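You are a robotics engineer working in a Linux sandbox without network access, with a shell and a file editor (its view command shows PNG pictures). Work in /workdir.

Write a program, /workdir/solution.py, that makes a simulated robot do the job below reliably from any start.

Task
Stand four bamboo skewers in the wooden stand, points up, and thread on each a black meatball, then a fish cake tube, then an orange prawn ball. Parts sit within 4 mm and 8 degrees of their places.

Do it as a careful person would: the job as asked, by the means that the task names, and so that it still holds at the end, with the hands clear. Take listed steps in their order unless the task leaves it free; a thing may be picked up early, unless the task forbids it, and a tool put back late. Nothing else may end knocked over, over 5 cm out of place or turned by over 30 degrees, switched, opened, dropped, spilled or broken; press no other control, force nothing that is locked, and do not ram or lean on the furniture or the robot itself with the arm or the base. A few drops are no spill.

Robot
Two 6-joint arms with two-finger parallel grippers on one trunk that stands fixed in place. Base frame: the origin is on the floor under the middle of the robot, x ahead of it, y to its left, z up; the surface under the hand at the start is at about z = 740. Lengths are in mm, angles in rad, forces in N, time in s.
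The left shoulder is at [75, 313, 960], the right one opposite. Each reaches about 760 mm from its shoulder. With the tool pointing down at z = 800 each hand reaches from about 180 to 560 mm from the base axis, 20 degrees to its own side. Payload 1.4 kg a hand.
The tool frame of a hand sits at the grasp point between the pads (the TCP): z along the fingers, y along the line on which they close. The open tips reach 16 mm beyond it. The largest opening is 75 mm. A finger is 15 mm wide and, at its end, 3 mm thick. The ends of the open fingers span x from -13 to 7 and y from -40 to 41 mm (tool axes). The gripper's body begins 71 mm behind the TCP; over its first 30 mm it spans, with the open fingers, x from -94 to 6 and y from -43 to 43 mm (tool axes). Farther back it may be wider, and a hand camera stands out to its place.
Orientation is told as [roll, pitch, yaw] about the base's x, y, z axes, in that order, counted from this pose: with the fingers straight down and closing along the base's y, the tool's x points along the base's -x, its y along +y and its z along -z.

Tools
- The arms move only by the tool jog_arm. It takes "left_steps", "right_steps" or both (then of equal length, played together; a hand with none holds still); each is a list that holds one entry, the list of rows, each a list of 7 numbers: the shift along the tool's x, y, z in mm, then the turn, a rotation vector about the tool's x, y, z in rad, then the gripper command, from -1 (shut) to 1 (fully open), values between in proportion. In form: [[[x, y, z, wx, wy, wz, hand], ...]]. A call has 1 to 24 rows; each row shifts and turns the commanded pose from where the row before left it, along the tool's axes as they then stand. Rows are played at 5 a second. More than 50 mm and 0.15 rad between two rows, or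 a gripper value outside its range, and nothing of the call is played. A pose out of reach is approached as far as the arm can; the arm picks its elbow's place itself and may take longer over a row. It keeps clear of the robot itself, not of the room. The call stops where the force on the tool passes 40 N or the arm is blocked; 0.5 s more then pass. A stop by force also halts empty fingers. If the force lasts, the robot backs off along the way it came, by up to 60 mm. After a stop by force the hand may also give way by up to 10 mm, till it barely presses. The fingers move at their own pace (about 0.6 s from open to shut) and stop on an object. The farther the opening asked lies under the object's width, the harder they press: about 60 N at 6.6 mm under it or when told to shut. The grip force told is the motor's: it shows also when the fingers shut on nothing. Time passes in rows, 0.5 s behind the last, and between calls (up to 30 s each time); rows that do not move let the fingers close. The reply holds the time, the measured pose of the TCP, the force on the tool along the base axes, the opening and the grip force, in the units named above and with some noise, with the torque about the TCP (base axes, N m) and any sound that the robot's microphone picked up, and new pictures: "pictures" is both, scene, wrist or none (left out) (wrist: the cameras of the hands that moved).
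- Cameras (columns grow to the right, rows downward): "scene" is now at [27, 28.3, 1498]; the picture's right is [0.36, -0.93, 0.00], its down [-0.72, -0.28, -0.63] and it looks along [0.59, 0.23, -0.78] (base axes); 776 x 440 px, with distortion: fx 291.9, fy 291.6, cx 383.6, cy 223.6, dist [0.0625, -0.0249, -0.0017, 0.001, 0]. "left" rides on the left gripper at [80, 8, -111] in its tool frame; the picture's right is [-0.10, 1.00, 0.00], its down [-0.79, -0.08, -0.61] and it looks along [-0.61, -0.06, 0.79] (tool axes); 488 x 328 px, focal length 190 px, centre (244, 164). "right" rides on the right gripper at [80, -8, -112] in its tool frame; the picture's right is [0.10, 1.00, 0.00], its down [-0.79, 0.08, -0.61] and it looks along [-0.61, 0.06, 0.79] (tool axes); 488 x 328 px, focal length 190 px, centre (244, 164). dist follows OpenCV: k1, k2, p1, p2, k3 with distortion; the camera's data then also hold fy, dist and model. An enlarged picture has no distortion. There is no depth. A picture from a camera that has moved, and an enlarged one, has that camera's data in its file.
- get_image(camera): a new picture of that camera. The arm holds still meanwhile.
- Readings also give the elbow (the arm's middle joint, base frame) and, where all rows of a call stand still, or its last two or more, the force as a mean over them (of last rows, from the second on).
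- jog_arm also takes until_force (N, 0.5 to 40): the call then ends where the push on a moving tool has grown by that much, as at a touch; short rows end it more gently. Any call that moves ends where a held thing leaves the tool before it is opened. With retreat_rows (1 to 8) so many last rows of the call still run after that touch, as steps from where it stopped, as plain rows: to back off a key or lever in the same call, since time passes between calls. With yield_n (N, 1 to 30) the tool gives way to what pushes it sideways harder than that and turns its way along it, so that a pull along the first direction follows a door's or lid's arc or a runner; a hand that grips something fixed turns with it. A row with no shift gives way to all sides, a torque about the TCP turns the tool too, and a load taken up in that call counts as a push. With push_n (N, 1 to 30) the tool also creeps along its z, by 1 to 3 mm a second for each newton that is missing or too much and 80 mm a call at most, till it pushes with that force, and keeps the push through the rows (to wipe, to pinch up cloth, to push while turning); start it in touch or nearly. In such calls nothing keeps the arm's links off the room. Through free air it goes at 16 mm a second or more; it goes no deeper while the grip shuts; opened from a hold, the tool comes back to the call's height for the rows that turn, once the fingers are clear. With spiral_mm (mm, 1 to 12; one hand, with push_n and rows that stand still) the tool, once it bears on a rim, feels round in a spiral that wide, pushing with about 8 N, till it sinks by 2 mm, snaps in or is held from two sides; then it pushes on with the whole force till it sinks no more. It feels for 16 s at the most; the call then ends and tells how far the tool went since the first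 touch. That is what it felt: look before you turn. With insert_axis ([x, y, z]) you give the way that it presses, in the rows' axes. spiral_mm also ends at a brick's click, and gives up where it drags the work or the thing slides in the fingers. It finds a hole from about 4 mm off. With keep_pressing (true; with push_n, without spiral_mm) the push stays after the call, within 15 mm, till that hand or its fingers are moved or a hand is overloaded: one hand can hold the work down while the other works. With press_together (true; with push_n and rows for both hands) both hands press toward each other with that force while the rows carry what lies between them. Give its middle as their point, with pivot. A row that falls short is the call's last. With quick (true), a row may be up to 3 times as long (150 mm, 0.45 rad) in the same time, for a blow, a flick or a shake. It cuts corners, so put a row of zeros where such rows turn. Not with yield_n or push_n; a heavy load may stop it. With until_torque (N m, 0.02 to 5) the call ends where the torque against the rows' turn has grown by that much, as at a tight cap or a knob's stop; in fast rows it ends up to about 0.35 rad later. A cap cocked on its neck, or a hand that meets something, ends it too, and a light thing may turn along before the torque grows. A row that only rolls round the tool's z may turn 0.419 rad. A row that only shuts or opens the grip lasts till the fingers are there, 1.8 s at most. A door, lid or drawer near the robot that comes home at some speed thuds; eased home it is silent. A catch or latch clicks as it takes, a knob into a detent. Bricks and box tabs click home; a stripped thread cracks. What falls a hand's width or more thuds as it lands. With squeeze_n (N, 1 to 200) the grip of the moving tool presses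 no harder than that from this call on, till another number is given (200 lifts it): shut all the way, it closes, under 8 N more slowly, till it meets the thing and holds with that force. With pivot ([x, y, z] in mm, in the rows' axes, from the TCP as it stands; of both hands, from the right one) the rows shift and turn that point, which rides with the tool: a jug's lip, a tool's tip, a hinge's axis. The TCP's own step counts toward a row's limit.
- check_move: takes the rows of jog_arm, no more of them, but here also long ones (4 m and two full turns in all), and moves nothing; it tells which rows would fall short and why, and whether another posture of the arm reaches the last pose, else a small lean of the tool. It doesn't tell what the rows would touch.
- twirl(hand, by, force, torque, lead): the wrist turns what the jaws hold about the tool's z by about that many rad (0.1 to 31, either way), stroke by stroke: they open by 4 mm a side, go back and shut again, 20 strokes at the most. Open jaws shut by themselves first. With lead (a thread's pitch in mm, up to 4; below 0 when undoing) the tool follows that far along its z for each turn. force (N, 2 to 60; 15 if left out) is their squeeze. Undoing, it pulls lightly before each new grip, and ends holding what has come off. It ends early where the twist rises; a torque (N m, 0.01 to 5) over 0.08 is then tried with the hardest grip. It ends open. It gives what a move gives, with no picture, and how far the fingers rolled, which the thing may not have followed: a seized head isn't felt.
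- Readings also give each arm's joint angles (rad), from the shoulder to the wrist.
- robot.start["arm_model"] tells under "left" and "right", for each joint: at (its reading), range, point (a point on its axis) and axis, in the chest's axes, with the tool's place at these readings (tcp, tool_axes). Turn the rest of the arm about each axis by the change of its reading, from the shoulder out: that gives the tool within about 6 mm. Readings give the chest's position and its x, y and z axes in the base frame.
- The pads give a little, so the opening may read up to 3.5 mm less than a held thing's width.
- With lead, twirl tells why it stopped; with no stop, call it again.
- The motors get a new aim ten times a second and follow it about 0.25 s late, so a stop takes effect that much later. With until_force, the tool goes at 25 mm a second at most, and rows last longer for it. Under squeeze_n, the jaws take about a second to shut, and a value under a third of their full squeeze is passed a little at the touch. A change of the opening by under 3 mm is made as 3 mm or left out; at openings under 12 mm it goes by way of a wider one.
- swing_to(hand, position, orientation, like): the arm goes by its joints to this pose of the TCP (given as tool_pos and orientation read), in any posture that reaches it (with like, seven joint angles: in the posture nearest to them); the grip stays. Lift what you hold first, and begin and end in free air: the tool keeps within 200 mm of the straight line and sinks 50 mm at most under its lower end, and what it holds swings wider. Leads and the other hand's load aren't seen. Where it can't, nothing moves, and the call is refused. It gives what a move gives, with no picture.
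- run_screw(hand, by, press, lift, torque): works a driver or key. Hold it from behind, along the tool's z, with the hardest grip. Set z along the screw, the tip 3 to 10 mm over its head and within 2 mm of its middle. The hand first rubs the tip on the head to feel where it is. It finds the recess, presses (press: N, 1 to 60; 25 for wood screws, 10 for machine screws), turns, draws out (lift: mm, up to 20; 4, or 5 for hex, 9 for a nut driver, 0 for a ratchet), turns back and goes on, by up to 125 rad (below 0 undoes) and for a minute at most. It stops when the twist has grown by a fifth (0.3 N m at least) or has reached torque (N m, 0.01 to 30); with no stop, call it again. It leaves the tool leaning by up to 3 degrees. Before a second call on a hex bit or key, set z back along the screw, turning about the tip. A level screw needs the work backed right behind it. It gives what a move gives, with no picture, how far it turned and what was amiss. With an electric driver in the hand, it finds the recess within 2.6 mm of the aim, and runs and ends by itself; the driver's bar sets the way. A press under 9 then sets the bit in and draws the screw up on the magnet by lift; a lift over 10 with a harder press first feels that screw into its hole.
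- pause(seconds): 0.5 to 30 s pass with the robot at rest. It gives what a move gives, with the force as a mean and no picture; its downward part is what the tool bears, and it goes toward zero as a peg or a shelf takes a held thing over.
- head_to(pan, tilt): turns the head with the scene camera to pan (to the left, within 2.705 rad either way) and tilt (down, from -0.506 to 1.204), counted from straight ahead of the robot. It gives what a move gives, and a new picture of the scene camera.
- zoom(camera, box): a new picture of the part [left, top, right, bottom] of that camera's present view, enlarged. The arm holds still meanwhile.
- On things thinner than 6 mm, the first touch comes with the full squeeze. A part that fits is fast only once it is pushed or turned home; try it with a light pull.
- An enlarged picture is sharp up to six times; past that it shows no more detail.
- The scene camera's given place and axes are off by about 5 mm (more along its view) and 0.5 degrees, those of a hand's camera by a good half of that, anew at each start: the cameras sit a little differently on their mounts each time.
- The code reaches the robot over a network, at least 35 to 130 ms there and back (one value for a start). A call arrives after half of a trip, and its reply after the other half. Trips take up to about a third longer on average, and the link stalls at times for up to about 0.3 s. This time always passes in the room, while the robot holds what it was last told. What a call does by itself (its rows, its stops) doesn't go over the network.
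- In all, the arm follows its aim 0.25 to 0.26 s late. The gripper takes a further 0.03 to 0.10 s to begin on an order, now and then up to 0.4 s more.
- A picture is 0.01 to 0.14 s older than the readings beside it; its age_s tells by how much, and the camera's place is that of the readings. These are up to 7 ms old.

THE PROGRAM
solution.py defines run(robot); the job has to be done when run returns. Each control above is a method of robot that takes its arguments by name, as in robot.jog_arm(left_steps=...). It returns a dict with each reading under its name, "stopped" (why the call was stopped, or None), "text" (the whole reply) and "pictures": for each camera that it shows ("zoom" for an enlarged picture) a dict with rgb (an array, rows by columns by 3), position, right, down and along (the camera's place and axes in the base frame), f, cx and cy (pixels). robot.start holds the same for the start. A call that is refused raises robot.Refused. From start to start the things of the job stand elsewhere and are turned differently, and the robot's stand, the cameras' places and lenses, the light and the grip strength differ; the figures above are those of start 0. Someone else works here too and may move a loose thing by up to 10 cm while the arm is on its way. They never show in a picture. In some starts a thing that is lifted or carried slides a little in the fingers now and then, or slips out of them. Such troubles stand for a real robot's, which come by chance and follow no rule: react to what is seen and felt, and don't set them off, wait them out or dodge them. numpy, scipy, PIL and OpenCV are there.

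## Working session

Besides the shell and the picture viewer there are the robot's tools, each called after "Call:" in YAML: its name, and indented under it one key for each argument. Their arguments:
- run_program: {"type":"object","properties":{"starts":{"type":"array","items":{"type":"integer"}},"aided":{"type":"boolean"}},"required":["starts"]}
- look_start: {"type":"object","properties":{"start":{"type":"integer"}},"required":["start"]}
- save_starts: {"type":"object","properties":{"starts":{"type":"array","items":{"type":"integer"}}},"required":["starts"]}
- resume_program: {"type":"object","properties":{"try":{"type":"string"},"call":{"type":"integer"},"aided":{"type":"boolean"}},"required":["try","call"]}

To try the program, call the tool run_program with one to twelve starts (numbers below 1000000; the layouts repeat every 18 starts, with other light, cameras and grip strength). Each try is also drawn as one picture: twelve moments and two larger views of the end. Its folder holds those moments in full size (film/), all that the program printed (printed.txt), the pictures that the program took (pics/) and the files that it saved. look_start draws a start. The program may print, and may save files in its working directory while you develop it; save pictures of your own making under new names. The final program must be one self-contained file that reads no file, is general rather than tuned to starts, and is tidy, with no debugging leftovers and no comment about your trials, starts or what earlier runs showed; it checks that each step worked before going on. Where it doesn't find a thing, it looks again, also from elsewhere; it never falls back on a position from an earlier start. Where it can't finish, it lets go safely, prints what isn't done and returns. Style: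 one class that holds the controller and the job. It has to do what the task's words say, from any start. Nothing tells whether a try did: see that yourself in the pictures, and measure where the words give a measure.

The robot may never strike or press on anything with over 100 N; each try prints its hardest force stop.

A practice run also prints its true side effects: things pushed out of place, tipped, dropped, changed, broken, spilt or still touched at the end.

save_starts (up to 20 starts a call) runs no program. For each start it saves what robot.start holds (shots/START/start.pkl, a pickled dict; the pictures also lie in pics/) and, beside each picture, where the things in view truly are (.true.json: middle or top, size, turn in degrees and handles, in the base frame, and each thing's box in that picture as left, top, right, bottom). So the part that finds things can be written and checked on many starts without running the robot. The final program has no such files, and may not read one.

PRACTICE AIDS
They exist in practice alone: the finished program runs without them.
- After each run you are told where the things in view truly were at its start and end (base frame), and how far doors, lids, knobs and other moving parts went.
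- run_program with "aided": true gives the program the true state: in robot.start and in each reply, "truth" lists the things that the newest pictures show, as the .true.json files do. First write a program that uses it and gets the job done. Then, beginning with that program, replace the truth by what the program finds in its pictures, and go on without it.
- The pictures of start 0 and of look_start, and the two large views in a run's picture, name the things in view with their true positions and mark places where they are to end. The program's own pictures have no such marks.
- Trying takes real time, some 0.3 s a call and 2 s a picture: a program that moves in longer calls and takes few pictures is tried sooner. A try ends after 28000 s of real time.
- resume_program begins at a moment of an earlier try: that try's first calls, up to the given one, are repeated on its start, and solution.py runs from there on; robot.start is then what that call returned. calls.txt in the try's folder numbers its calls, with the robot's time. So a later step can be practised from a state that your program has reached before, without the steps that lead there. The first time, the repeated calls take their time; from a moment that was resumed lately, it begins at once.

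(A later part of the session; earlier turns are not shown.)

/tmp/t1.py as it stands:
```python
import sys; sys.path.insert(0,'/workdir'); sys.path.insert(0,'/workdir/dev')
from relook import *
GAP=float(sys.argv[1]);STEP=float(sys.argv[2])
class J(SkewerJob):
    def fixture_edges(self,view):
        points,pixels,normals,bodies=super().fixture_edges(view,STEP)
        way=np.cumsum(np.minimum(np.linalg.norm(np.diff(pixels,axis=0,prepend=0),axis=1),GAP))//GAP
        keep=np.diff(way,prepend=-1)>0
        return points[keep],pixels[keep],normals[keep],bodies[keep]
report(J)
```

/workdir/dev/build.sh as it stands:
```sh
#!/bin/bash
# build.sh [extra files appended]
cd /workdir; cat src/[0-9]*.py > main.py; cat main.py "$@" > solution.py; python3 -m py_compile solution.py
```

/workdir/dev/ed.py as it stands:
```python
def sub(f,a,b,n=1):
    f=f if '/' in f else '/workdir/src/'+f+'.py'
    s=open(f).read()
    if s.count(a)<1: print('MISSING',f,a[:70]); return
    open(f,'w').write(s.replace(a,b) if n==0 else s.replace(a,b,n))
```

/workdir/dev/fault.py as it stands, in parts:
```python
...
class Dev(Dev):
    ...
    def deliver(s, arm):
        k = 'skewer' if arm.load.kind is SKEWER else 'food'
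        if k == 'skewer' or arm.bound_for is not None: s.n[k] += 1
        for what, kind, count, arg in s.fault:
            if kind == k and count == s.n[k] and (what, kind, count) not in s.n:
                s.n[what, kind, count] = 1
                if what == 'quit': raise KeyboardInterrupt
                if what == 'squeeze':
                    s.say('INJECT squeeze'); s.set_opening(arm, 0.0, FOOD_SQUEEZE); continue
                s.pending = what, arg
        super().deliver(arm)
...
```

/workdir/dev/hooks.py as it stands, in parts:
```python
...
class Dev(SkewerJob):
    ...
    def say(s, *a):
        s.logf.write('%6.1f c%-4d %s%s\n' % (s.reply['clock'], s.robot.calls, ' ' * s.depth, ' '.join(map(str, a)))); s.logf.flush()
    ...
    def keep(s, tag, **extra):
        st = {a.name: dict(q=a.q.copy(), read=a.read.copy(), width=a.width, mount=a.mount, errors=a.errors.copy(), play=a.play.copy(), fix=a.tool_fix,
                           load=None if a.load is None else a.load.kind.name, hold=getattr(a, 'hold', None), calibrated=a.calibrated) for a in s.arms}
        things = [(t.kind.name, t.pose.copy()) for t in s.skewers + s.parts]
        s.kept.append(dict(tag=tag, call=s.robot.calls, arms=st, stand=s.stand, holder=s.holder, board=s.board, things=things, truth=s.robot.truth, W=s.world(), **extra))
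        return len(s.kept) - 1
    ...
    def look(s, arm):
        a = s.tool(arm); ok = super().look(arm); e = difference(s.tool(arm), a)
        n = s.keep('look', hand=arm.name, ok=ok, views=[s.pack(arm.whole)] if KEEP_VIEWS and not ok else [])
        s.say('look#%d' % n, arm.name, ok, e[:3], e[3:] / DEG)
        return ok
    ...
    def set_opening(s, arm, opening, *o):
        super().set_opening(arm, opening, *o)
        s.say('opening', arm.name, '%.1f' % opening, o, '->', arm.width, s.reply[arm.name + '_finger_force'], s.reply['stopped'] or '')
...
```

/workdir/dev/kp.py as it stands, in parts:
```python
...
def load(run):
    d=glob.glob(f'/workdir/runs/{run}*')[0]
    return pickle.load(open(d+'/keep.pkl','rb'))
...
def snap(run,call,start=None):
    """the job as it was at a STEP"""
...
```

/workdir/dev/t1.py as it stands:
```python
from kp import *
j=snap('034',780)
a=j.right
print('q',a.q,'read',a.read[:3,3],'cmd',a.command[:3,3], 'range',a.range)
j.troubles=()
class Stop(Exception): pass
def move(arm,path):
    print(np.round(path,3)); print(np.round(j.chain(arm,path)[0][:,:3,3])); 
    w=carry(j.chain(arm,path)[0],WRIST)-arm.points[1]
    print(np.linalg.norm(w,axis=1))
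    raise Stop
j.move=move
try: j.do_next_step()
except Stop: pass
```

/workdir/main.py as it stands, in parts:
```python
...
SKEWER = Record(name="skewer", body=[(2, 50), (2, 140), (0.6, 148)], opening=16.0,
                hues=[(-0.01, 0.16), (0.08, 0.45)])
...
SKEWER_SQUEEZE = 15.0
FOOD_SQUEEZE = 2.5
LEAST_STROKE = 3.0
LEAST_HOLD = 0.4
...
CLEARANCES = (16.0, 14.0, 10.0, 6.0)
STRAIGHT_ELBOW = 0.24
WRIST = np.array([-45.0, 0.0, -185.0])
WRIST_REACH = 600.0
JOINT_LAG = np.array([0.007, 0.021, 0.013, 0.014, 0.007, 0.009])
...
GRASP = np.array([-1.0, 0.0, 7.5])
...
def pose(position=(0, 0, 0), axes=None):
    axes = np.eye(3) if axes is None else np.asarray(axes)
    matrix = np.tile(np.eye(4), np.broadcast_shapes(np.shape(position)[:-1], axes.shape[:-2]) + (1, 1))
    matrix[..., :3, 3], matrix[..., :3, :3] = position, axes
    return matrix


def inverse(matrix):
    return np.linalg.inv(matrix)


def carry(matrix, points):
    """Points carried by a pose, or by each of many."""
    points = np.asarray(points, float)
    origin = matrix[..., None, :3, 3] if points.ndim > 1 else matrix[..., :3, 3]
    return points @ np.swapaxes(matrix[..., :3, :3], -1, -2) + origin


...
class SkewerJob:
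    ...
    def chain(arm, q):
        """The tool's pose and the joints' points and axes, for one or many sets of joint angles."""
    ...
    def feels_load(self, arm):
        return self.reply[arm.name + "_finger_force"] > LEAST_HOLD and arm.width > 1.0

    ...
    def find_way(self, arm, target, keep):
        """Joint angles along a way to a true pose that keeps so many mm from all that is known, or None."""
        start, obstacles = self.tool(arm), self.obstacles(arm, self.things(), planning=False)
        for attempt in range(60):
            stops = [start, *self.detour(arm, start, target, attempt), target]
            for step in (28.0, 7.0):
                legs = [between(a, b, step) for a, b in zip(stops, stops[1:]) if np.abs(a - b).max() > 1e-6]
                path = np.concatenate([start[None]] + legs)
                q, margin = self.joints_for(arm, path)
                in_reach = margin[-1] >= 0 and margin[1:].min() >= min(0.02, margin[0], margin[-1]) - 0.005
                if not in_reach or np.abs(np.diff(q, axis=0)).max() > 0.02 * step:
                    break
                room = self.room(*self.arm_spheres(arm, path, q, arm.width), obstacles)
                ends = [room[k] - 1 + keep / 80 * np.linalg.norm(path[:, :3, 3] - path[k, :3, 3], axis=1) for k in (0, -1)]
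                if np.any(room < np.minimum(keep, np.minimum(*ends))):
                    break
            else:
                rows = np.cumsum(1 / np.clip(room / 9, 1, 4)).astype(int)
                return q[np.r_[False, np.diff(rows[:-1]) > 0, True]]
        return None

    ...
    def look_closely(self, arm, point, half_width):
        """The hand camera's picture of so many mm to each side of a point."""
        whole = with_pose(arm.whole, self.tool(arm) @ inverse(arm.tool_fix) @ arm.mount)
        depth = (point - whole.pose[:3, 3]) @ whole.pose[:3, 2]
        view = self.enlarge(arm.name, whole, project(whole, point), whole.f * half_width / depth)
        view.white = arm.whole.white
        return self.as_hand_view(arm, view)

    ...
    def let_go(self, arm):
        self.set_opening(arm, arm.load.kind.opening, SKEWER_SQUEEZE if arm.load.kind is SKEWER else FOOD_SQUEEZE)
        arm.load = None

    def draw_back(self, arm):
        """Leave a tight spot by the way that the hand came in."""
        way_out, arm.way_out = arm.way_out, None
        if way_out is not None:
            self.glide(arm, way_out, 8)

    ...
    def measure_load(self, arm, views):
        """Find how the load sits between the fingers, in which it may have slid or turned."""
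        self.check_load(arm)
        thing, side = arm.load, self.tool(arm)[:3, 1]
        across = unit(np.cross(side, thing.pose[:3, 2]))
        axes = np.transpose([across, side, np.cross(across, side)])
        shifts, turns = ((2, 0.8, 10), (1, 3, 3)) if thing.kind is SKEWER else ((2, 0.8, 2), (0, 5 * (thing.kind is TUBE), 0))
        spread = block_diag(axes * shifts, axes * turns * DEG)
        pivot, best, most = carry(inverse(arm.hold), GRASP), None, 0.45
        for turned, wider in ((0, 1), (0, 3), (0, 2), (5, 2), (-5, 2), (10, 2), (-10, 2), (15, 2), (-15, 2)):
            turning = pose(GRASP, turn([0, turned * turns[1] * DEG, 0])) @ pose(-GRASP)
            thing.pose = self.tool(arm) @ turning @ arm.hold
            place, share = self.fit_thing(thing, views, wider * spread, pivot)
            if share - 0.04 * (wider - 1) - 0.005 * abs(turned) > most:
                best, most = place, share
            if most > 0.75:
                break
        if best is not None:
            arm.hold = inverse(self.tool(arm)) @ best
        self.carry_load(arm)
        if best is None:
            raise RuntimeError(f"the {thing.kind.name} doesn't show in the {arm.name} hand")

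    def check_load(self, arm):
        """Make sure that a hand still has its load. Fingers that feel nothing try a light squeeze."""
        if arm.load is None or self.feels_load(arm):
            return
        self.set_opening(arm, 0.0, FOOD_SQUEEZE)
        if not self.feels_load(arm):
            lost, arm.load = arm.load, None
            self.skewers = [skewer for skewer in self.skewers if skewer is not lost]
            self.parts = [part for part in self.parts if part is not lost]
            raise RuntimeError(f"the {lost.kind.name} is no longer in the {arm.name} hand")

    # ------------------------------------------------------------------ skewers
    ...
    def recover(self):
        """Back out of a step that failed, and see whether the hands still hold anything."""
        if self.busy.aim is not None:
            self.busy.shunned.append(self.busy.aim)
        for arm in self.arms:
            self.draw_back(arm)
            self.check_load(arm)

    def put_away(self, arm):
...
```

```bash
cd /workdir && cat > dev/feel.py <<'E'
import sys,re,glob,numpy as np
tot=0;low=0;carries=0;msgs=0
for d in sorted(sum([glob.glob(f'/workdir/runs/{r}*') for r in sys.argv[1:]],[])):
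    L=open(d+'/log.txt').read().splitlines();cur=None
    for l in L:
        m=re.search(r'close_on (\w+) ([a-z ]+)\[',l)
        if m: cur=[m[1],m[2],[],False,l[:13]]
        if cur and 'opening '+cur[0] in l and float(l.split('->')[1].split()[1])>0.4: cur[3]=True
        if cur and cur[3]:
            m=re.search(r'drive %s .* w ([\d.]+) ([\d.]+)(.*)'%cur[0],l)
            if m: cur[2].append((m[2]+('!' if m[3].strip() else '')))
            m=re.search(r'fit#\d+ %s share ([\d.]+)'%cur[1],l)
            if m and (not cur[2] or not cur[2][-1].startswith('s')): cur[2].append('s'+m[1])
            if 'let_go' in l or 'STEP' in l and False:
                f=[float(x.strip('!')) for x in cur[2] if x[0]!='s'];carries+=1
                if min(f,default=1)<=0.4 or any('!' in x for x in cur[2]): print(d[-11:],cur[4],cur[1],' '.join(cur[2]))
                cur=None
print(carries)
E
python3 dev/feel.py 028 029 030 031 032
```

```text
028_start29  419.8 c359   meatball 1.9 s0.82 1.8 1.4 s0.89 1.7 1.3 1.0 1.4 1.3 1.1 s0.92 0.7 0.4 1.6 1.5 1.5 s0.73
028_start30  565.3 c465   fish cake tube 0.5 s0.82 0.5 1.0 s0.67 1.0 0.9 1.4 s0.78 0.5 0.4 0.9 2.0 0.9 s0.91 0.8
028_start30  824.8 c694   prawn ball 0.4 s0.98 0.3 0.9 s0.99 0.9 0.6 s0.97 1.0 1.1 0.8 s0.92
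028_start31  291.5 c250   meatball 0.4 s0.95 1.2 1.2 s0.64 1.3 1.8 1.0 s0.67 1.2 1.4 1.5 1.1 1.2 s0.71 1.2
028_start31  331.9 c286   meatball 0.4 s1.00 1.0 1.1 s0.69 1.1 s0.77 1.0 0.9 1.1 1.6 1.9 s0.71 1.7
028_start32  590.2 c482   meatball 1.0 s0.93 1.2 1.6 s0.90 1.0 1.3 1.2 0.5 0.4 0.9 s0.84 1.2 0.8 1.4 1.1 1.1 s0.80 0.8 1.1 1.2 0.8
028_start32  687.9 c569   fish cake tube 1.3 s1.00 1.7 1.0 s0.93 1.3 1.5 0.9 1.1 s0.88 0.4 1.5 0.9 1.0 1.8 s0.97 0.9
028_start32  786.2 c654   fish cake tube 1.7 s0.82 1.2 0.4 s0.86 0.9 1.0 s0.86 1.3 0.5 1.2 0.7 0.7 s0.96
029_start35  143.2 c104   prawn ball 1.0 s0.76 0.3 s0.71 0.8 0.7 0.6
029_start35  530.8 c433   fish cake tube 0.8 s0.82 0.4 1.2 s0.93 0.7 0.6 0.9 0.7 0.9 s0.95 0.8 1.0 0.5 1.4 1.3 s0.97
029_start35  572.5 c471   fish cake tube 1.0 s0.85 1.1 1.2 s0.82 1.0 1.5 1.6 1.1 1.3 1.2 1.2 s0.86 1.0 0.9 1.0 s0.86 0.1 1.2 1.3 0.9 1.5 s0.86
029_start35  754.0 c631   prawn ball 0.9 s0.93 1.0 0.8 s0.87 1.0 0.6 1.2 1.3 s0.83 0.2 1.1 0.5 s0.88 0.6
029_start36  310.0 c257   meatball 1.0 s0.97 0.9 0.6 s0.89 0.4 0.6 0.7 1.1 s0.95 0.4 0.3 0.1 0.9 1.0 s0.84 0.1 0.9 1.1 0.3
029_start40  427.5 c371   meatball 1.2 s0.93 1.1 1.4 s0.82 1.3 0.7 1.3 0.4 1.1 1.5 s0.83 1.0 0.5 0.8 1.5 1.0 s0.83
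029_start40  473.5 c413   meatball 0.7 s0.98 0.7 0.9 s0.91 1.1 0.7 1.0 1.0 s0.92 1.2 0.8 1.4 0.3 1.3 s0.90
029_start42  564.3 c498   prawn ball 1.0 s0.73 0.7 0.8 s0.88 0.8 0.4 0.4 s0.84 0.7 0.7 0.7 s0.89 0.6 0.5 0.8
030_start37  650.0 c549   prawn ball 0.3 s0.95 0.4 0.0 s0.93 0.4 0.2 0.1 0.5 0.2 0.0 0.3 s0.93 0.1 0.3 0.5 0.2 0.3 s0.89 0.3 0.1 0.2 s0.93 0.4 0.7 0.2 0.2 0.4
030_start38  228.6 c199   meatball 1.0 s1.00 0.7 0.9 s0.75 0.9 0.7 1.0 1.4 s0.78 0.9 0.8 0.9 0.7 0.5 s0.81 0.4
030_start38  348.8 c307   meatball 0.7 s0.88 0.8 0.8 s0.68 1.1 0.3 1.1 1.4 s0.68 1.3 1.4 1.1 1.3 1.1 s0.74 1.7 1.2 1.5 1.1 1.1
030_start38  676.4 c604   prawn ball 1.2 s0.95 0.1 0.3 s0.86 0.1 0.6 0.9 0.6 s0.93 0.7 0.1 0.3 s0.79
030_start39  280.4 c242   meatball 0.8 s0.88 0.3 0.9 s0.96 0.6 1.0 0.5 1.1 0.3 s0.95 0.8 0.6 0.5 0.6 1.5 s0.82
030_start39  556.7 c483   fish cake tube 0.9 s0.81 1.0 1.4 s0.88 0.8 1.0 1.3 s0.84 1.0 1.4 1.2 1.6 0.4 s0.97
030_start41  336.0 c273   meatball 1.4 s0.95 1.6 1.5 s0.94 0.8 1.1 1.1 0.8 0.1 1.1 s0.87 1.8 1.2 1.0 1.5 1.0 s0.79
030_start41  638.1 c524   fish cake tube 1.2 s0.73 0.3 1.1 s0.81 1.6 1.0 1.3 0.5 s0.81 1.5 1.2 1.1 1.0 1.0 s0.86 0.9 0.9
030_start43   74.8 c62    meatball 1.6 s0.91 0.9 s0.86 1.2 1.4 1.1 0.3
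030_start43  524.5 c467   fish cake tube 1.1 s0.85 0.9 0.2 s0.89 0.5 0.5 1.0 s0.93 0.8 1.2 1.0 1.0 1.3 s0.91 1.1
030_start43  733.3 c658   prawn ball 0.4 s0.93 1.0 0.7 s0.92 0.8 1.0 0.7 1.1 s0.95 0.8 1.1 1.1 s0.81
030_start44  553.4 c472   fish cake tube 1.3 s0.88 0.9 1.0 s0.79 1.1 0.8 1.2 0.4 s0.86 0.4 1.1 1.6 1.2 1.2 s0.86 1.2 1.1 1.1 0.8
031_start46  648.7 c557   prawn ball 0.5 s0.87 1.4 0.8 s0.95 1.1 1.0 0.9 1.1 1.4 1.1 0.8 s0.87 0.5 0.9 0.9 s0.82 0.3 1.2 1.6 0.5 1.4
031_start48   82.6 c64    meatball 0.3 s0.93 0.7 s0.97 1.2 1.4 1.6
031_start48  374.1 c285   meatball 1.0 s0.97 1.2 1.1 s0.95 0.3 0.9 s0.93 1.3 0.8 1.2 1.8 1.1 s0.79 1.4 0.9 1.3
031_start48  463.7 c364   meatball 0.8 s0.89 1.3 0.8 s0.87 0.8 0.9 0.9 0.6 1.2 0.7 s0.81 1.2 0.7 1.6 0.8 0.7 s0.82 1.1 0.3
031_start49  241.0 c210   meatball 0.0 s0.96 0.4 0.7 s0.92 0.6 0.4 0.4 s0.95 0.4 0.7 0.8 1.1 0.8 s0.89 0.3
031_start49  319.6 c282   meatball 1.1 s0.97 1.6 1.8 s0.91 1.4 1.1 s0.80 1.5 1.5 1.1 0.8 0.2 s0.76
031_start49  525.1 c470   fish cake tube 0.3 s0.91 0.8 1.1 s0.87 1.0 0.7 0.6 0.6 0.7 s0.87 1.2 1.3 1.2 1.5 0.7 s0.93 0.6 0.4 0.7 1.2 1.1
031_start50  788.5 c634   fish cake tube 0.6 s0.76 1.1 0.8 s0.86 0.8 1.0 1.2 s0.86 0.5 0.7 0.9 0.4 1.3 s0.93 1.4 0.2 0.5
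031_start50 1046.6 c856   prawn ball 0.6 s0.74 0.3 1.2 s0.86 0.8 0.7 s0.84 0.5 0.1 0.6 s0.81 0.2 1.4 0.2
032_start53  411.6 c320   meatball 0.7 s0.98 0.8 1.5 s0.96 1.0 0.8 0.4 s0.91 1.3 0.9 0.3 0.8 0.8 s0.80 0.6
032_start53  611.2 c503   fish cake tube 1.3 s0.79 0.6 1.1 s0.90 1.1 1.2 0.2 0.7 0.9 0.8 s0.84 1.4 0.8 1.2 0.7 1.6 s0.84 1.1 1.1 1.3
032_start53  846.0 c712   prawn ball 0.8 s0.82 0.7 0.5 s0.81 0.2 0.7 0.5 s0.79 0.3 0.8 1.1 s0.85 0.4 0.4 1.1 0.4 0.7
032_start54  300.2 c236   meatball 1.2 s1.00 1.0 0.7 s0.95 1.2 0.6 0.4 s0.93 0.3 0.4 1.0 1.0 0.6 s0.85 1.2 0.8
032_start54  389.2 c315   meatball 0.7 s0.87 0.8 0.8 s0.81 0.7 1.4 1.2 s0.71 0.7 0.9 0.7 1.6 0.5 s0.85 0.4
032_start55  405.2 c346   fish cake tube 1.1 s0.90 1.2 0.9 s0.81 0.7 1.3 1.1 s0.83 0.8 1.2 1.1 0.4 1.1 s0.91 1.3 1.1 1.5
032_start55  590.6 c507   prawn ball 0.3 s0.88 0.6 0.7 s0.73 0.5 0.8 s0.70 0.7 0.3 0.8 s0.70
032_start55  631.6 c544   prawn ball 0.4 s0.95 1.0 0.4 s0.95 0.2 0.6 0.4 0.7 0.2 0.9 s0.93 1.0 0.3 0.3 s0.80 0.8 0.2 0.6
032_start56  244.0 c199   meatball 0.7 s0.98 0.3 0.9 s0.96 0.5 0.7 0.4 0.8 1.3 s0.95 0.5 0.7 0.7 0.6 0.4 s0.80
032_start56  375.9 c312   meatball 0.8 s0.85 0.9 0.1 s0.70 0.6 0.9 s0.76 0.8 1.0 0.8 0.9 0.5 s0.78
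032_start56  599.4 c503   prawn ball 0.5 s0.93 1.1 0.2 s0.86 0.7 1.1 1.0 0.9 0.2 s0.82 0.6 0.6 0.4 s0.87 0.3 0.8
032_start57  249.0 c209   meatball 0.7 s0.93 0.4 1.1 s0.83 0.9 1.0 0.7 0.3 s0.94 1.0 0.7 1.5 0.9 0.7 s0.71 0.6 0.7 1.1 0.8 0.8
032_start57  412.6 c348   meatball 0.2 s0.93 0.0 0.9 s0.92 1.2 0.7 0.8 0.8 0.5 1.0 s0.88 0.6 1.3 0.8 1.1 0.7 s0.67 1.1
522
```

```bash
cd /workdir && cat dev/ed.py && cat > /tmp/e.py <<'E'
import sys; sys.path.insert(0,'/workdir/dev')
from ed import sub
sub('60_handle','''        self.set_opening(arm, arm.load.kind.opening, SKEWER_SQUEEZE if arm.load.kind is SKEWER else FOOD_SQUEEZE)
''','''        self.set_opening(arm, arm.load.kind.opening)
''')
sub('60_handle','''        self.check_load(arm)
        thing, side = arm.load''','''        thing, side = arm.load''')
sub('60_handle','''        pivot, best, most = carry(inverse(arm.hold), GRASP), None, 0.45
''','''        pivot, best, most = carry(inverse(arm.hold), GRASP), None, 0.45 if self.feels_load(arm) else 0.58
''')
sub('60_handle','''        """Make sure that a hand still has its load. Fingers that feel nothing try a light squeeze."""
        if arm.load is None or self.feels_load(arm):
            return
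        self.set_opening(arm, 0.0, FOOD_SQUEEZE)
        if not self.feels_load(arm):
            lost, arm.load = arm.load, None
            self.skewers = [skewer for skewer in self.skewers if skewer is not lost]
            self.parts = [part for part in self.parts if part is not lost]
            raise RuntimeError(f"the {lost.kind.name} is no longer in the {arm.name} hand")
''','''        """A load that is held too lightly to be felt must show in the hand's picture."""
        if not self.feels_load(arm):
            self.look(arm)
            self.measure_load(arm, [self.look_closely(arm, arm.load.pose[:3, 3], 60)])

    def forget_load(self, arm):
        self.skewers = [skewer for skewer in self.skewers if skewer is not arm.load]
        self.parts = [part for part in self.parts if part is not arm.load]
        arm.load = None
''')
sub('70_job','''        """Back out of a step that failed, and see whether the hands still hold anything."""
        if self.busy.aim is not None:
            self.busy.shunned.append(self.busy.aim)
        for arm in self.arms:
            self.draw_back(arm)
            self.check_load(arm)
''','''        """Back out of a step that failed. A load that is gone is forgotten; food in doubt will be set down."""
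        if self.busy.aim is not None:
            self.busy.shunned.append(self.busy.aim)
        for arm in self.arms:
            self.draw_back(arm)
            if arm.load is not None and not self.feels_load(arm):
                arm.bound_for = None
                try:
                    self.check_load(arm)
                except RuntimeError:
                    self.forget_load(arm)
''')
sub('01_const','FOOD_SQUEEZE = 2.5\n','')
sub('01_const','STRAIGHT_ELBOW = 0.24\n','STRAIGHT_ELBOW = 0.24\nBENT_ELBOW = 0.6\n')
sub('25_plan','''                if not in_reach or np.abs(np.diff(q, axis=0)).max() > 0.02 * step:
''','''                bent = q[:, 2].min() >= min(BENT_ELBOW, q[0, 2], q[-1, 2]) - 0.02
                if not in_reach or not bent or np.abs(np.diff(q[:, [0, 4, 5]], axis=0)).max() > 0.02 * step:
''')
E
python3 /tmp/e.py; dev/build.sh dev/hooks.py; cd dev; python3 t1.py | head -40
python3 - <<'E'
import pickle,glob,numpy as np
for r in ('028','029','030','031','032'):
    for d in sorted(glob.glob(f'/workdir/runs/{r}*')):
        K=pickle.load(open(d+'/keep.pkl','rb'))
        print(d[-11:], [round(min(k['arms'][a]['q'][2] for k in K),2) for a in ('left','right')],end='; ')
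E
```

```text
def sub(f,a,b,n=1):
    f=f if '/' in f else '/workdir/src/'+f+'.py'
    s=open(f).read()
    if s.count(a)<1: print('MISSING',f,a[:70]); return
    open(f,'w').write(s.replace(a,b) if n==0 else s.replace(a,b,n))
q [0.78 0.81 0.9  0.82 1.83 0.36] read [481.8  78.6 950.6] cmd [477.05  86.75 942.99] range [[-2.58  3.02]
 [-1.54  2.06]
 [ 0.03  3.05]
 [-1.54  1.54]
 [ 0.03  3.11]
 [-2.06  2.06]]
[[ 0.81  0.85  0.82  0.86  1.85  0.38]
 [ 0.79  0.72  1.05  0.76  1.84  0.37]
 [ 0.76  0.65  1.19  0.71  1.83  0.37]
 [ 0.73  0.58  1.31  0.66  1.82  0.36]
 [ 0.71  0.52  1.41  0.62  1.81  0.35]
 [ 0.68  0.46  1.51  0.59  1.8   0.33]
 [ 0.66  0.41  1.6   0.56  1.79  0.32]
 [ 0.61  0.34  1.7   0.52  1.77  0.3 ]
 [ 0.57  0.28  1.8   0.49  1.76  0.28]
 [ 0.52  0.22  1.89  0.47  1.74  0.25]
 [ 0.46  0.17  1.97  0.45  1.72  0.21]
 [ 0.4   0.12  2.04  0.43  1.69  0.17]
 [ 0.35  0.08  2.12  0.39  1.67  0.14]
 [ 0.36  0.08  2.23  0.29  1.68  0.15]
 [ 0.37  0.09  2.33  0.18  1.68  0.16]
 [ 0.38  0.11  2.42  0.06  1.69  0.17]
 [ 0.39  0.14  2.49 -0.03  1.69  0.17]
 [ 0.4   0.17  2.53 -0.1   1.7   0.18]]
[[ 474.   94.  950.]
 [ 468.   68.  947.]
 [ 465.   46.  943.]
 [ 460.   26.  940.]
 [ 455.    7.  937.]
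 [ 450.  -13.  933.]
 [ 445.  -33.  930.]
 [ 439.  -59.  926.]
 [ 432.  -86.  922.]
 [ 426. -112.  918.]
 [ 419. -138.  913.]
 [ 412. -164.  909.]
 [ 404. -184.  900.]
 [ 392. -186.  876.]
 [ 380. -188.  852.]
 [ 367. -190.  828.]
028_start26 [np.float64(0.74), np.float64(0.92)]; 028_start28 [np.float64(0.79), np.float64(0.66)]; 028_start29 [np.float64(0.78), np.float64(0.68)]; 028_start30 [np.float64(0.68), np.float64(0.71)]; 028_start31 [np.float64(1.12), np.float64(0.75)]; 028_start32 [np.float64(0.83), np.float64(0.74)]; 029_start33 [np.float64(0.68), np.float64(0.7)]; 029_start35 [np.float64(0.77), np.float64(0.86)]; 029_start36 [np.float64(0.79), np.float64(0.7)]; 029_start40 [np.float64(1.14), np.float64(0.67)]; 029_start42 [np.float64(0.76), np.float64(0.66)]; 029_start45 [np.float64(0.82), np.float64(0.59)]; 030_start37 [np.float64(0.81), np.float64(0.67)]; 030_start38 [np.float64(0.63), np.float64(0.75)]; 030_start39 [np.float64(0.83), np.float64(0.67)]; 030_start41 [np.float64(0.72), np.float64(0.8)]; 030_start43 [np.float64(0.81), np.float64(0.71)]; 030_start44 [np.float64(0.73), np.float64(0.72)]; 031_start46 [np.float64(0.78), np.float64(0.88)]; 031_start47 [np.float64(0.76), np.float64(0.86)]; 031_start48 [np.float64(0.73), np.float64(0.75)]; 031_start49 [np.float64(1.14), np.float64(0.8)]; 031_start50 [np.float64(0.77), np.float64(0.88)]; 031_start51 [np.float64(0.73), np.float64(0.78)]; 032_start52 [np.float64(0.79), np.float64(1.07)]; 032_start53 [np.float64(0.8), np.float64(0.84)]; 032_start54 [np.float64(1.07), np.float64(0.57)]; 032_start55 [np.float64(0.78), np.float64(0.71)]; 032_start56 [np.float64(0.63), np.float64(0.76)]; 032_start57 [np.float64(0.8), np.float64(0.63)]; 
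```

```bash
cd /workdir/dev && cat > t2.py <<'E'
from kp import *
j=snap('034',780)
a=j.right
for q in ([0.844,0.995,0.357,1.216,1.866,0.41],[0.844,1.04,0.275,1.25,1.866,0.41],[0.844,1.07,0.22,1.28,1.866,0.41]):
    a.q=np.array(q); a.read=j.chain(a,a.q)[0]
    for keep in CLEARANCES:
        t=time.time();w=j.find_way(a,a.aside,keep)
        print(q[2],keep,None if w is None else (len(w),np.round(w[:3,2],2)),round(time.time()-t,1))
        if w is not None: break
E
python3 t2.py
```

```text
0.357 16.0 (23, array([0.68, 0.89, 1.05])) 0.0
0.275 16.0 (23, array([0.66, 0.89, 1.05])) 0.1
0.22 16.0 (23, array([0.66, 0.89, 1.05])) 0.1
```

```bash
cd /workdir && python3 - <<'E'
import re
s=open('dev/fault.py').read()
s=re.sub(r'FAULTS = .*\n','''FAULTS = {"62": [("drop","food",2,0.3),("drop","food",6,0.5),("drop","food",9,0.8)], "63": [("drop","food",5,0.1),("drop","food",7,0.9),("drop","food",10,0.5)],
  "64": [("quit","food",3,0)], "65": [("quit","skewer",2,0)], "66": [("drop","skewer",3,0.4)], "*": []}
''',s,1)
s=s.replace('''                if what == 'squeeze':
                    s.say('INJECT squeeze'); s.set_opening(arm, 0.0, FOOD_SQUEEZE); continue
''','')
open('dev/fault.py','w').write(s)
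E
dev/build.sh dev/hooks.py dev/fault.py
```

```text
<stdin>:3: DeprecationWarning: 'count' is passed as positional argument
```

Call:
run_program:
  starts: [62,63,64,65,66]
  aided: true

```text
start 62: the program ran to its end; ended at 804 s after 700 calls; force stops 0; side effects: none; picture: runs/035_start62/film.png
truly, at the start (base frame, mm): bamboo skewer middle [662.0, -120.0, 834.0], turned -90.0 degrees; pierced meatball middle [347.0, 117.0, 752.0], turned -167.0 degrees; fish cake tube middle [624.0, 14.0, 763.0], turned 52.0 degrees; pierced prawn ball middle [430.0, -91.0, 762.0], turned -138.0 degrees; bamboo skewer middle [662.0, -160.0, 834.0], turned -90.0 degrees; pierced meatball middle [434.0, 220.0, 762.0], turned -23.0 degrees; fish cake tube middle [556.0, 335.0, 763.0], turned -136.0 degrees; pierced prawn ball middle [488.0, -124.0, 762.0], turned 109.0 degrees; bamboo skewer middle [662.0, -200.0, 834.0], turned -90.0 degrees; pierced meatball middle [495.0, 311.0, 762.0], turned -164.0 degrees; fish cake tube middle [699.0, 206.0, 763.0], turned 104.0 degrees; pierced prawn ball middle [349.0, -160.0, 752.0], turned 164.0 degrees; bamboo skewer middle [662.0, -240.0, 834.0], turned -90.0 degrees; pierced meatball middle [393.0, 315.0, 762.0], turned -114.0 degrees; pierced prawn ball middle [534.0, -186.0, 762.0], turned -40.0 degrees; skewer stand middle [477.0, 60.0, 769.0], turned -90.0 degrees
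truly, at the end (base frame, mm): bamboo skewer middle [477.0, -15.0, 836.0], turned -92.0 degrees; pierced meatball middle [476.0, 135.0, 824.0], turned -158.0 degrees; fish cake tube middle [620.0, -42.0, 760.0], turned 13.0 degrees; pierced prawn ball middle [430.0, -91.0, 762.0], turned -138.0 degrees; bamboo skewer middle [478.0, 35.0, 836.0], turned -90.0 degrees; pierced meatball middle [477.0, 84.0, 824.0], turned -3.0 degrees; fish cake tube middle [477.0, 134.0, 849.0], turned -177.0 degrees; pierced prawn ball middle [488.0, -124.0, 762.0], turned 109.0 degrees; bamboo skewer middle [477.0, 85.0, 836.0], turned -90.0 degrees; pierced meatball middle [477.0, 35.0, 824.0], turned -162.0 degrees; fish cake tube middle [480.0, 35.0, 849.0], turned 112.0 degrees; pierced prawn ball middle [349.0, -160.0, 752.0], turned 164.0 degrees; bamboo skewer middle [477.0, 135.0, 836.0], turned -89.0 degrees; pierced meatball middle [476.0, -15.0, 824.0], turned -106.0 degrees; fish cake tube middle [478.0, 87.0, 849.0], turned 97.0 degrees; pierced prawn ball middle [534.0, -186.0, 762.0], turned -40.0 degrees
FAULT [('drop', 'food', 2, 0.3), ('drop', 'food', 6, 0.5), ('drop', 'food', 9, 0.8)] /workdir/runs/035_start62
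Looking again, as the meatball doesn't show in the left hand.
Looking again, as the fish cake tube doesn't show in the left hand.
Looking again, as the fish cake tube doesn't show in the left hand.
Looking again, as no further fish cake tube is within reach.
Looking again, as no further fish cake tube is within reach.
Looking again, as no further fish cake tube is within reach.
Looking again, as no further fish cake tube is within reach.
Looking again, as no further fish cake tube is within reach.
Looking again, as no further fish cake tube is within reach.
Looking again, as no further fish cake tube is within reach.
Looking again, as no further fish cake tube is within reach.
Looking again, as no further fish cake tube is within reach.
Looking again, as no further fish cake tube is within reach.
Looking again, as no further fish cake tube is within reach.
Not done: 1 fish cake tube(s) to thread, 4 prawn ball(s) to thread, the last check.
WORST 257.0 mm 2 deg clock 768 calls 699 pics 371 cpu 90

start 63: the program ran to its end; ended at 1114 s after 905 calls; force stops 0; side effects: none; picture: runs/035_start63/film.png
truly, at the start (base frame, mm): bamboo skewer middle [662.0, -220.0, 834.0], turned -90.0 degrees; pierced meatball middle [446.0, 169.0, 762.0], turned -175.0 degrees; fish cake tube middle [695.0, 84.0, 763.0], turned 162.0 degrees; pierced prawn ball middle [338.0, -110.0, 752.0], turned -49.0 degrees; bamboo skewer middle [662.0, -260.0, 834.0], turned -90.0 degrees; pierced meatball middle [398.0, 220.0, 762.0], turned 179.0 degrees; fish cake tube middle [552.0, 221.0, 763.0], turned -53.0 degrees; pierced prawn ball middle [490.0, -219.0, 762.0], turned -117.0 degrees; bamboo skewer middle [662.0, -300.0, 834.0], turned -90.0 degrees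; pierced meatball middle [497.0, 278.0, 762.0], turned -171.0 degrees; fish cake tube middle [693.0, -48.0, 763.0], turned -83.0 degrees; pierced prawn ball middle [348.0, -158.0, 752.0], turned 19.0 degrees; bamboo skewer middle [662.0, -340.0, 834.0], turned -90.0 degrees; pierced meatball middle [344.0, 265.0, 752.0], turned 89.0 degrees; fish cake tube middle [647.0, 272.0, 763.0], turned 78.0 degrees; pierced prawn ball middle [343.0, -286.0, 753.0], turned -163.0 degrees
truly, at the end (base frame, mm): bamboo skewer middle [477.0, -115.0, 836.0], turned -94.0 degrees; pierced meatball middle [477.0, -65.0, 824.0], turned -148.0 degrees; fish cake tube middle [479.0, -16.0, 849.0], turned 154.0 degrees; pierced prawn ball middle [478.0, -15.0, 875.0], turned -73.0 degrees; bamboo skewer middle [477.0, -65.0, 836.0], turned -91.0 degrees; pierced meatball middle [477.0, 35.0, 824.0], turned 160.0 degrees; fish cake tube middle [477.0, 36.0, 849.0], turned -85.0 degrees; pierced prawn ball middle [478.0, 35.0, 875.0], turned -112.0 degrees; bamboo skewer middle [477.0, -15.0, 836.0], turned -91.0 degrees; pierced meatball middle [477.0, -15.0, 824.0], turned -169.0 degrees; fish cake tube middle [478.0, -65.0, 849.0], turned -102.0 degrees; pierced prawn ball middle [476.0, -65.0, 875.0], turned -3.0 degrees; bamboo skewer middle [478.0, 34.0, 836.0], turned -90.0 degrees; pierced meatball middle [478.0, -116.0, 824.0], turned 51.0 degrees; fish cake tube middle [477.0, -115.0, 849.0], turned -90.0 degrees; pierced prawn ball middle [477.0, -115.0, 875.0], turned -142.0 degrees
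FAULT [('drop', 'food', 5, 0.1), ('drop', 'food', 7, 0.9), ('drop', 'food', 10, 0.5)] /workdir/runs/035_start63
Looking again, as the fish cake tube doesn't show in the left hand.
Looking again, as the fish cake tube doesn't show in the left hand.
Looking again, as the fish cake tube doesn't show in the right hand.
All four skewers stand in the stand, each with a meatball, a tube and a prawn ball.
WORST 2.3 mm 2 deg clock 1114 calls 904 pics 424 cpu 117

start 64: the program ran to its end; ended at 720 s after 521 calls; force stops 0; side effects: none; picture: runs/035_start64/film.png
truly, at the start (base frame, mm): bamboo skewer middle [662.0, -120.0, 834.0], turned -90.0 degrees; pierced meatball middle [369.0, 306.0, 752.0], turned -48.0 degrees; fish cake tube middle [639.0, 79.0, 763.0], turned -84.0 degrees; pierced prawn ball middle [398.0, -34.0, 762.0], turned 3.0 degrees; bamboo skewer middle [662.0, -160.0, 834.0], turned -90.0 degrees; pierced meatball middle [461.0, 340.0, 762.0], turned -148.0 degrees; fish cake tube middle [568.0, 313.0, 763.0], turned 143.0 degrees; pierced prawn ball middle [399.0, 61.0, 762.0], turned 22.0 degrees; bamboo skewer middle [662.0, -200.0, 834.0], turned -90.0 degrees; pierced meatball middle [342.0, 155.0, 753.0], turned 58.0 degrees; fish cake tube middle [682.0, 77.0, 763.0], turned 1.0 degrees; pierced prawn ball middle [364.0, -163.0, 752.0], turned -132.0 degrees; bamboo skewer middle [662.0, -240.0, 834.0], turned -90.0 degrees; pierced meatball middle [493.0, 208.0, 762.0], turned 75.0 degrees; fish cake tube middle [676.0, 374.0, 763.0], turned 132.0 degrees; pierced prawn ball middle [439.0, -169.0, 762.0], turned -25.0 degrees
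truly, at the end (base frame, mm): bamboo skewer middle [662.0, -120.0, 834.0], turned -90.0 degrees; pierced meatball middle [369.0, 306.0, 752.0], turned -48.0 degrees; fish cake tube middle [639.0, 79.0, 763.0], turned -84.0 degrees; pierced prawn ball middle [398.0, -34.0, 762.0], turned 3.0 degrees; bamboo skewer middle [662.0, -160.0, 834.0], turned -90.0 degrees; pierced meatball middle [461.0, 340.0, 762.0], turned -148.0 degrees; fish cake tube middle [568.0, 313.0, 763.0], turned 143.0 degrees; pierced prawn ball middle [399.0, 61.0, 762.0], turned 22.0 degrees; bamboo skewer middle [662.0, -200.0, 834.0], turned -90.0 degrees; pierced meatball middle [336.0, -44.0, 752.0], turned 46.0 degrees; fish cake tube middle [682.0, 77.0, 763.0], turned 1.0 degrees; pierced prawn ball middle [364.0, -163.0, 752.0], turned -132.0 degrees; bamboo skewer middle [662.0, -240.0, 834.0], turned -90.0 degrees; pierced meatball middle [561.0, 232.0, 762.0], turned 73.0 degrees; fish cake tube middle [676.0, 374.0, 763.0], turned 132.0 degrees; pierced prawn ball middle [439.0, -169.0, 762.0], turned -25.0 degrees
FAULT [('quit', 'food', 3, 0)] /workdir/runs/035_start64
Looking again, as the fish cake tube doesn't show in the left hand.
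Looking again, as the left fingers don't feel the fish cake tube.
Looking again, as the fish cake tube is no longer where it was seen.
Looking again, as the left fingers don't feel the fish cake tube.
Looking again, as the fish cake tube is no longer where it was seen.
Looking again, as the fish cake tube is no longer where it was seen.
Looking again, as the fish cake tube is no longer where it was seen.
Looking again, as the fish cake tube is no longer where it was seen.
Looking again, as the left fingers don't feel the fish cake tube.
Looking again, as the fish cake tube is no longer where it was seen.
Looking again, as the fish cake tube is no longer where it was seen.
Looking again, as the fish cake tube is no longer where it was seen.
Looking again, as the left fingers don't feel the fish cake tube.
Looking again, as the fish cake tube is no longer where it was seen.
Not done: 4 skewer(s) to stand, 4 meatball(s) to thread, 4 fish cake tube(s) to thread, 4 prawn ball(s) to thread, the last check.
WORST 315.0 mm 0 deg clock 720 calls 520 pics 322 cpu 184

start 65: the program ran to its end; ended at 247 s after 191 calls; force stops 0; side effects: none; picture: runs/035_start65/film.png
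truly, at the start (base frame, mm): bamboo skewer middle [662.0, -120.0, 834.0], turned -90.0 degrees; pierced meatball middle [360.0, 290.0, 752.0], turned -128.0 degrees; fish cake tube middle [616.0, -4.0, 763.0], turned -124.0 degrees; pierced prawn ball middle [364.0, -8.0, 752.0], turned -100.0 degrees; bamboo skewer middle [662.0, -160.0, 834.0], turned -90.0 degrees; pierced meatball middle [393.0, 184.0, 762.0], turned -70.0 degrees; fish cake tube middle [570.0, 310.0, 763.0], turned 18.0 degrees; pierced prawn ball middle [379.0, -64.0, 752.0], turned 159.0 degrees; bamboo skewer middle [662.0, -200.0, 834.0], turned -90.0 degrees; pierced meatball middle [329.0, 235.0, 753.0], turned 160.0 degrees; fish cake tube middle [613.0, 61.0, 763.0], turned -17.0 degrees; pierced prawn ball middle [349.0, -138.0, 752.0], turned 160.0 degrees; bamboo skewer middle [662.0, -240.0, 834.0], turned -90.0 degrees; pierced meatball middle [539.0, 360.0, 762.0], turned 156.0 degrees; fish cake tube middle [700.0, 352.0, 763.0], turned -106.0 degrees; pierced prawn ball middle [515.0, -225.0, 762.0], turned 122.0 degrees
truly, at the end (base frame, mm): bamboo skewer middle [662.0, -120.0, 834.0], turned -90.0 degrees; pierced meatball middle [360.0, 290.0, 752.0], turned -128.0 degrees; fish cake tube middle [616.0, -4.0, 763.0], turned -124.0 degrees; pierced prawn ball middle [364.0, -8.0, 752.0], turned -100.0 degrees; bamboo skewer middle [662.0, -160.0, 834.0], turned -90.0 degrees; pierced meatball middle [393.0, 184.0, 762.0], turned -70.0 degrees; fish cake tube middle [570.0, 310.0, 763.0], turned 18.0 degrees; pierced prawn ball middle [293.0, 62.0, 752.0], turned -131.0 degrees; bamboo skewer middle [662.0, -240.0, 834.0], turned -93.0 degrees; pierced meatball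 middle [470.0, 300.0, 762.0], turned -112.0 degrees; fish cake tube middle [613.0, 61.0, 763.0], turned -18.0 degrees; pierced prawn ball middle [349.0, -138.0, 752.0], turned 160.0 degrees; bamboo skewer middle [477.0, 135.0, 836.0], turned -89.0 degrees; pierced meatball middle [539.0, 360.0, 762.0], turned 156.0 degrees; fish cake tube middle [700.0, 352.0, 763.0], turned -106.0 degrees; pierced prawn ball middle [515.0, -225.0, 762.0], turned 122.0 degrees
FAULT [('quit', 'skewer', 2, 0)] /workdir/runs/035_start65
Not done: 3 skewer(s) to stand, 4 meatball(s) to thread, 4 fish cake tube(s) to thread, 4 prawn ball(s) to thread, the last check.
WORST 224.7 mm 0 deg clock 247 calls 190 pics 105 cpu 39

start 66: the program ran to its end; ended at 752 s after 583 calls; force stops 0; side effects: none; picture: runs/035_start66/film.png
truly, at the start (base frame, mm): bamboo skewer middle [662.0, -120.0, 834.0], turned -90.0 degrees; pierced meatball middle [479.0, 369.0, 762.0], turned -42.0 degrees; fish cake tube middle [575.0, 272.0, 763.0], turned 170.0 degrees; pierced prawn ball middle [431.0, -143.0, 762.0], turned 70.0 degrees; bamboo skewer middle [662.0, -160.0, 834.0], turned -90.0 degrees; pierced meatball middle [346.0, 322.0, 752.0], turned -155.0 degrees; fish cake tube middle [575.0, 314.0, 763.0], turned 18.0 degrees; pierced prawn ball middle [511.0, -89.0, 762.0], turned -49.0 degrees; bamboo skewer middle [662.0, -200.0, 834.0], turned -90.0 degrees; pierced meatball middle [340.0, 74.0, 753.0], turned 67.0 degrees; fish cake tube middle [646.0, 6.0, 763.0], turned 97.0 degrees; pierced prawn ball middle [358.0, -193.0, 753.0], turned -139.0 degrees; bamboo skewer middle [662.0, -240.0, 834.0], turned -90.0 degrees; pierced meatball middle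 [338.0, 133.0, 752.0], turned -39.0 degrees; fish cake tube middle [655.0, 401.0, 763.0], turned -23.0 degrees; pierced prawn ball middle [352.0, -102.0, 752.0], turned 72.0 degrees
truly, at the end (base frame, mm): bamboo skewer middle [477.0, 34.0, 836.0], turned -92.0 degrees; pierced meatball middle [476.0, 374.0, 762.0], turned -44.0 degrees; fish cake tube middle [575.0, 272.0, 763.0], turned 170.0 degrees; pierced prawn ball middle [431.0, -143.0, 762.0], turned 70.0 degrees; bamboo skewer middle [616.0, -37.0, 755.0], turned 144.0 degrees; pierced meatball middle [346.0, 322.0, 752.0], turned -155.0 degrees; fish cake tube middle [575.0, 314.0, 763.0], turned 18.0 degrees; pierced prawn ball middle [511.0, -89.0, 762.0], turned -49.0 degrees; bamboo skewer middle [476.0, 85.0, 836.0], turned -91.0 degrees; pierced meatball middle [492.0, 240.0, 762.0], turned 127.0 degrees; fish cake tube middle [646.0, 6.0, 763.0], turned 97.0 degrees; pierced prawn ball middle [334.0, 49.0, 752.0], turned -67.0 degrees; bamboo skewer middle [476.0, 135.0, 836.0], turned -90.0 degrees; pierced meatball middle [338.0, 133.0, 752.0], turned -39.0 degrees; fish cake tube middle [655.0, 401.0, 763.0], turned -23.0 degrees; pierced prawn ball middle [352.0, -102.0, 752.0], turned 72.0 degrees
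FAULT [('drop', 'skewer', 3, 0.4)] /workdir/runs/035_start66
Looking again, as the skewer doesn't show in the right hand.
Looking again, as no further skewer is within reach.
Looking again, as no further skewer is within reach.
Looking again, as no further skewer is within reach.
Looking again, as no further skewer is within reach.
Looking again, as no further skewer is within reach.
Looking again, as no further skewer is within reach.
Looking again, as no further skewer is within reach.
Looking again, as no further skewer is within reach.
Looking again, as no further skewer is within reach.
Looking again, as no further skewer is within reach.
Looking again, as no further skewer is within reach.
Looking again, as no further skewer is within reach.
Looking again, as no further skewer is within reach.
Not done: 1 skewer(s) to stand, 4 meatball(s) to thread, 4 fish cake tube(s) to thread, 4 prawn ball(s) to thread, the last check.
WORST 215.4 mm 0 deg clock 752 calls 582 pics 374 cpu 168
```

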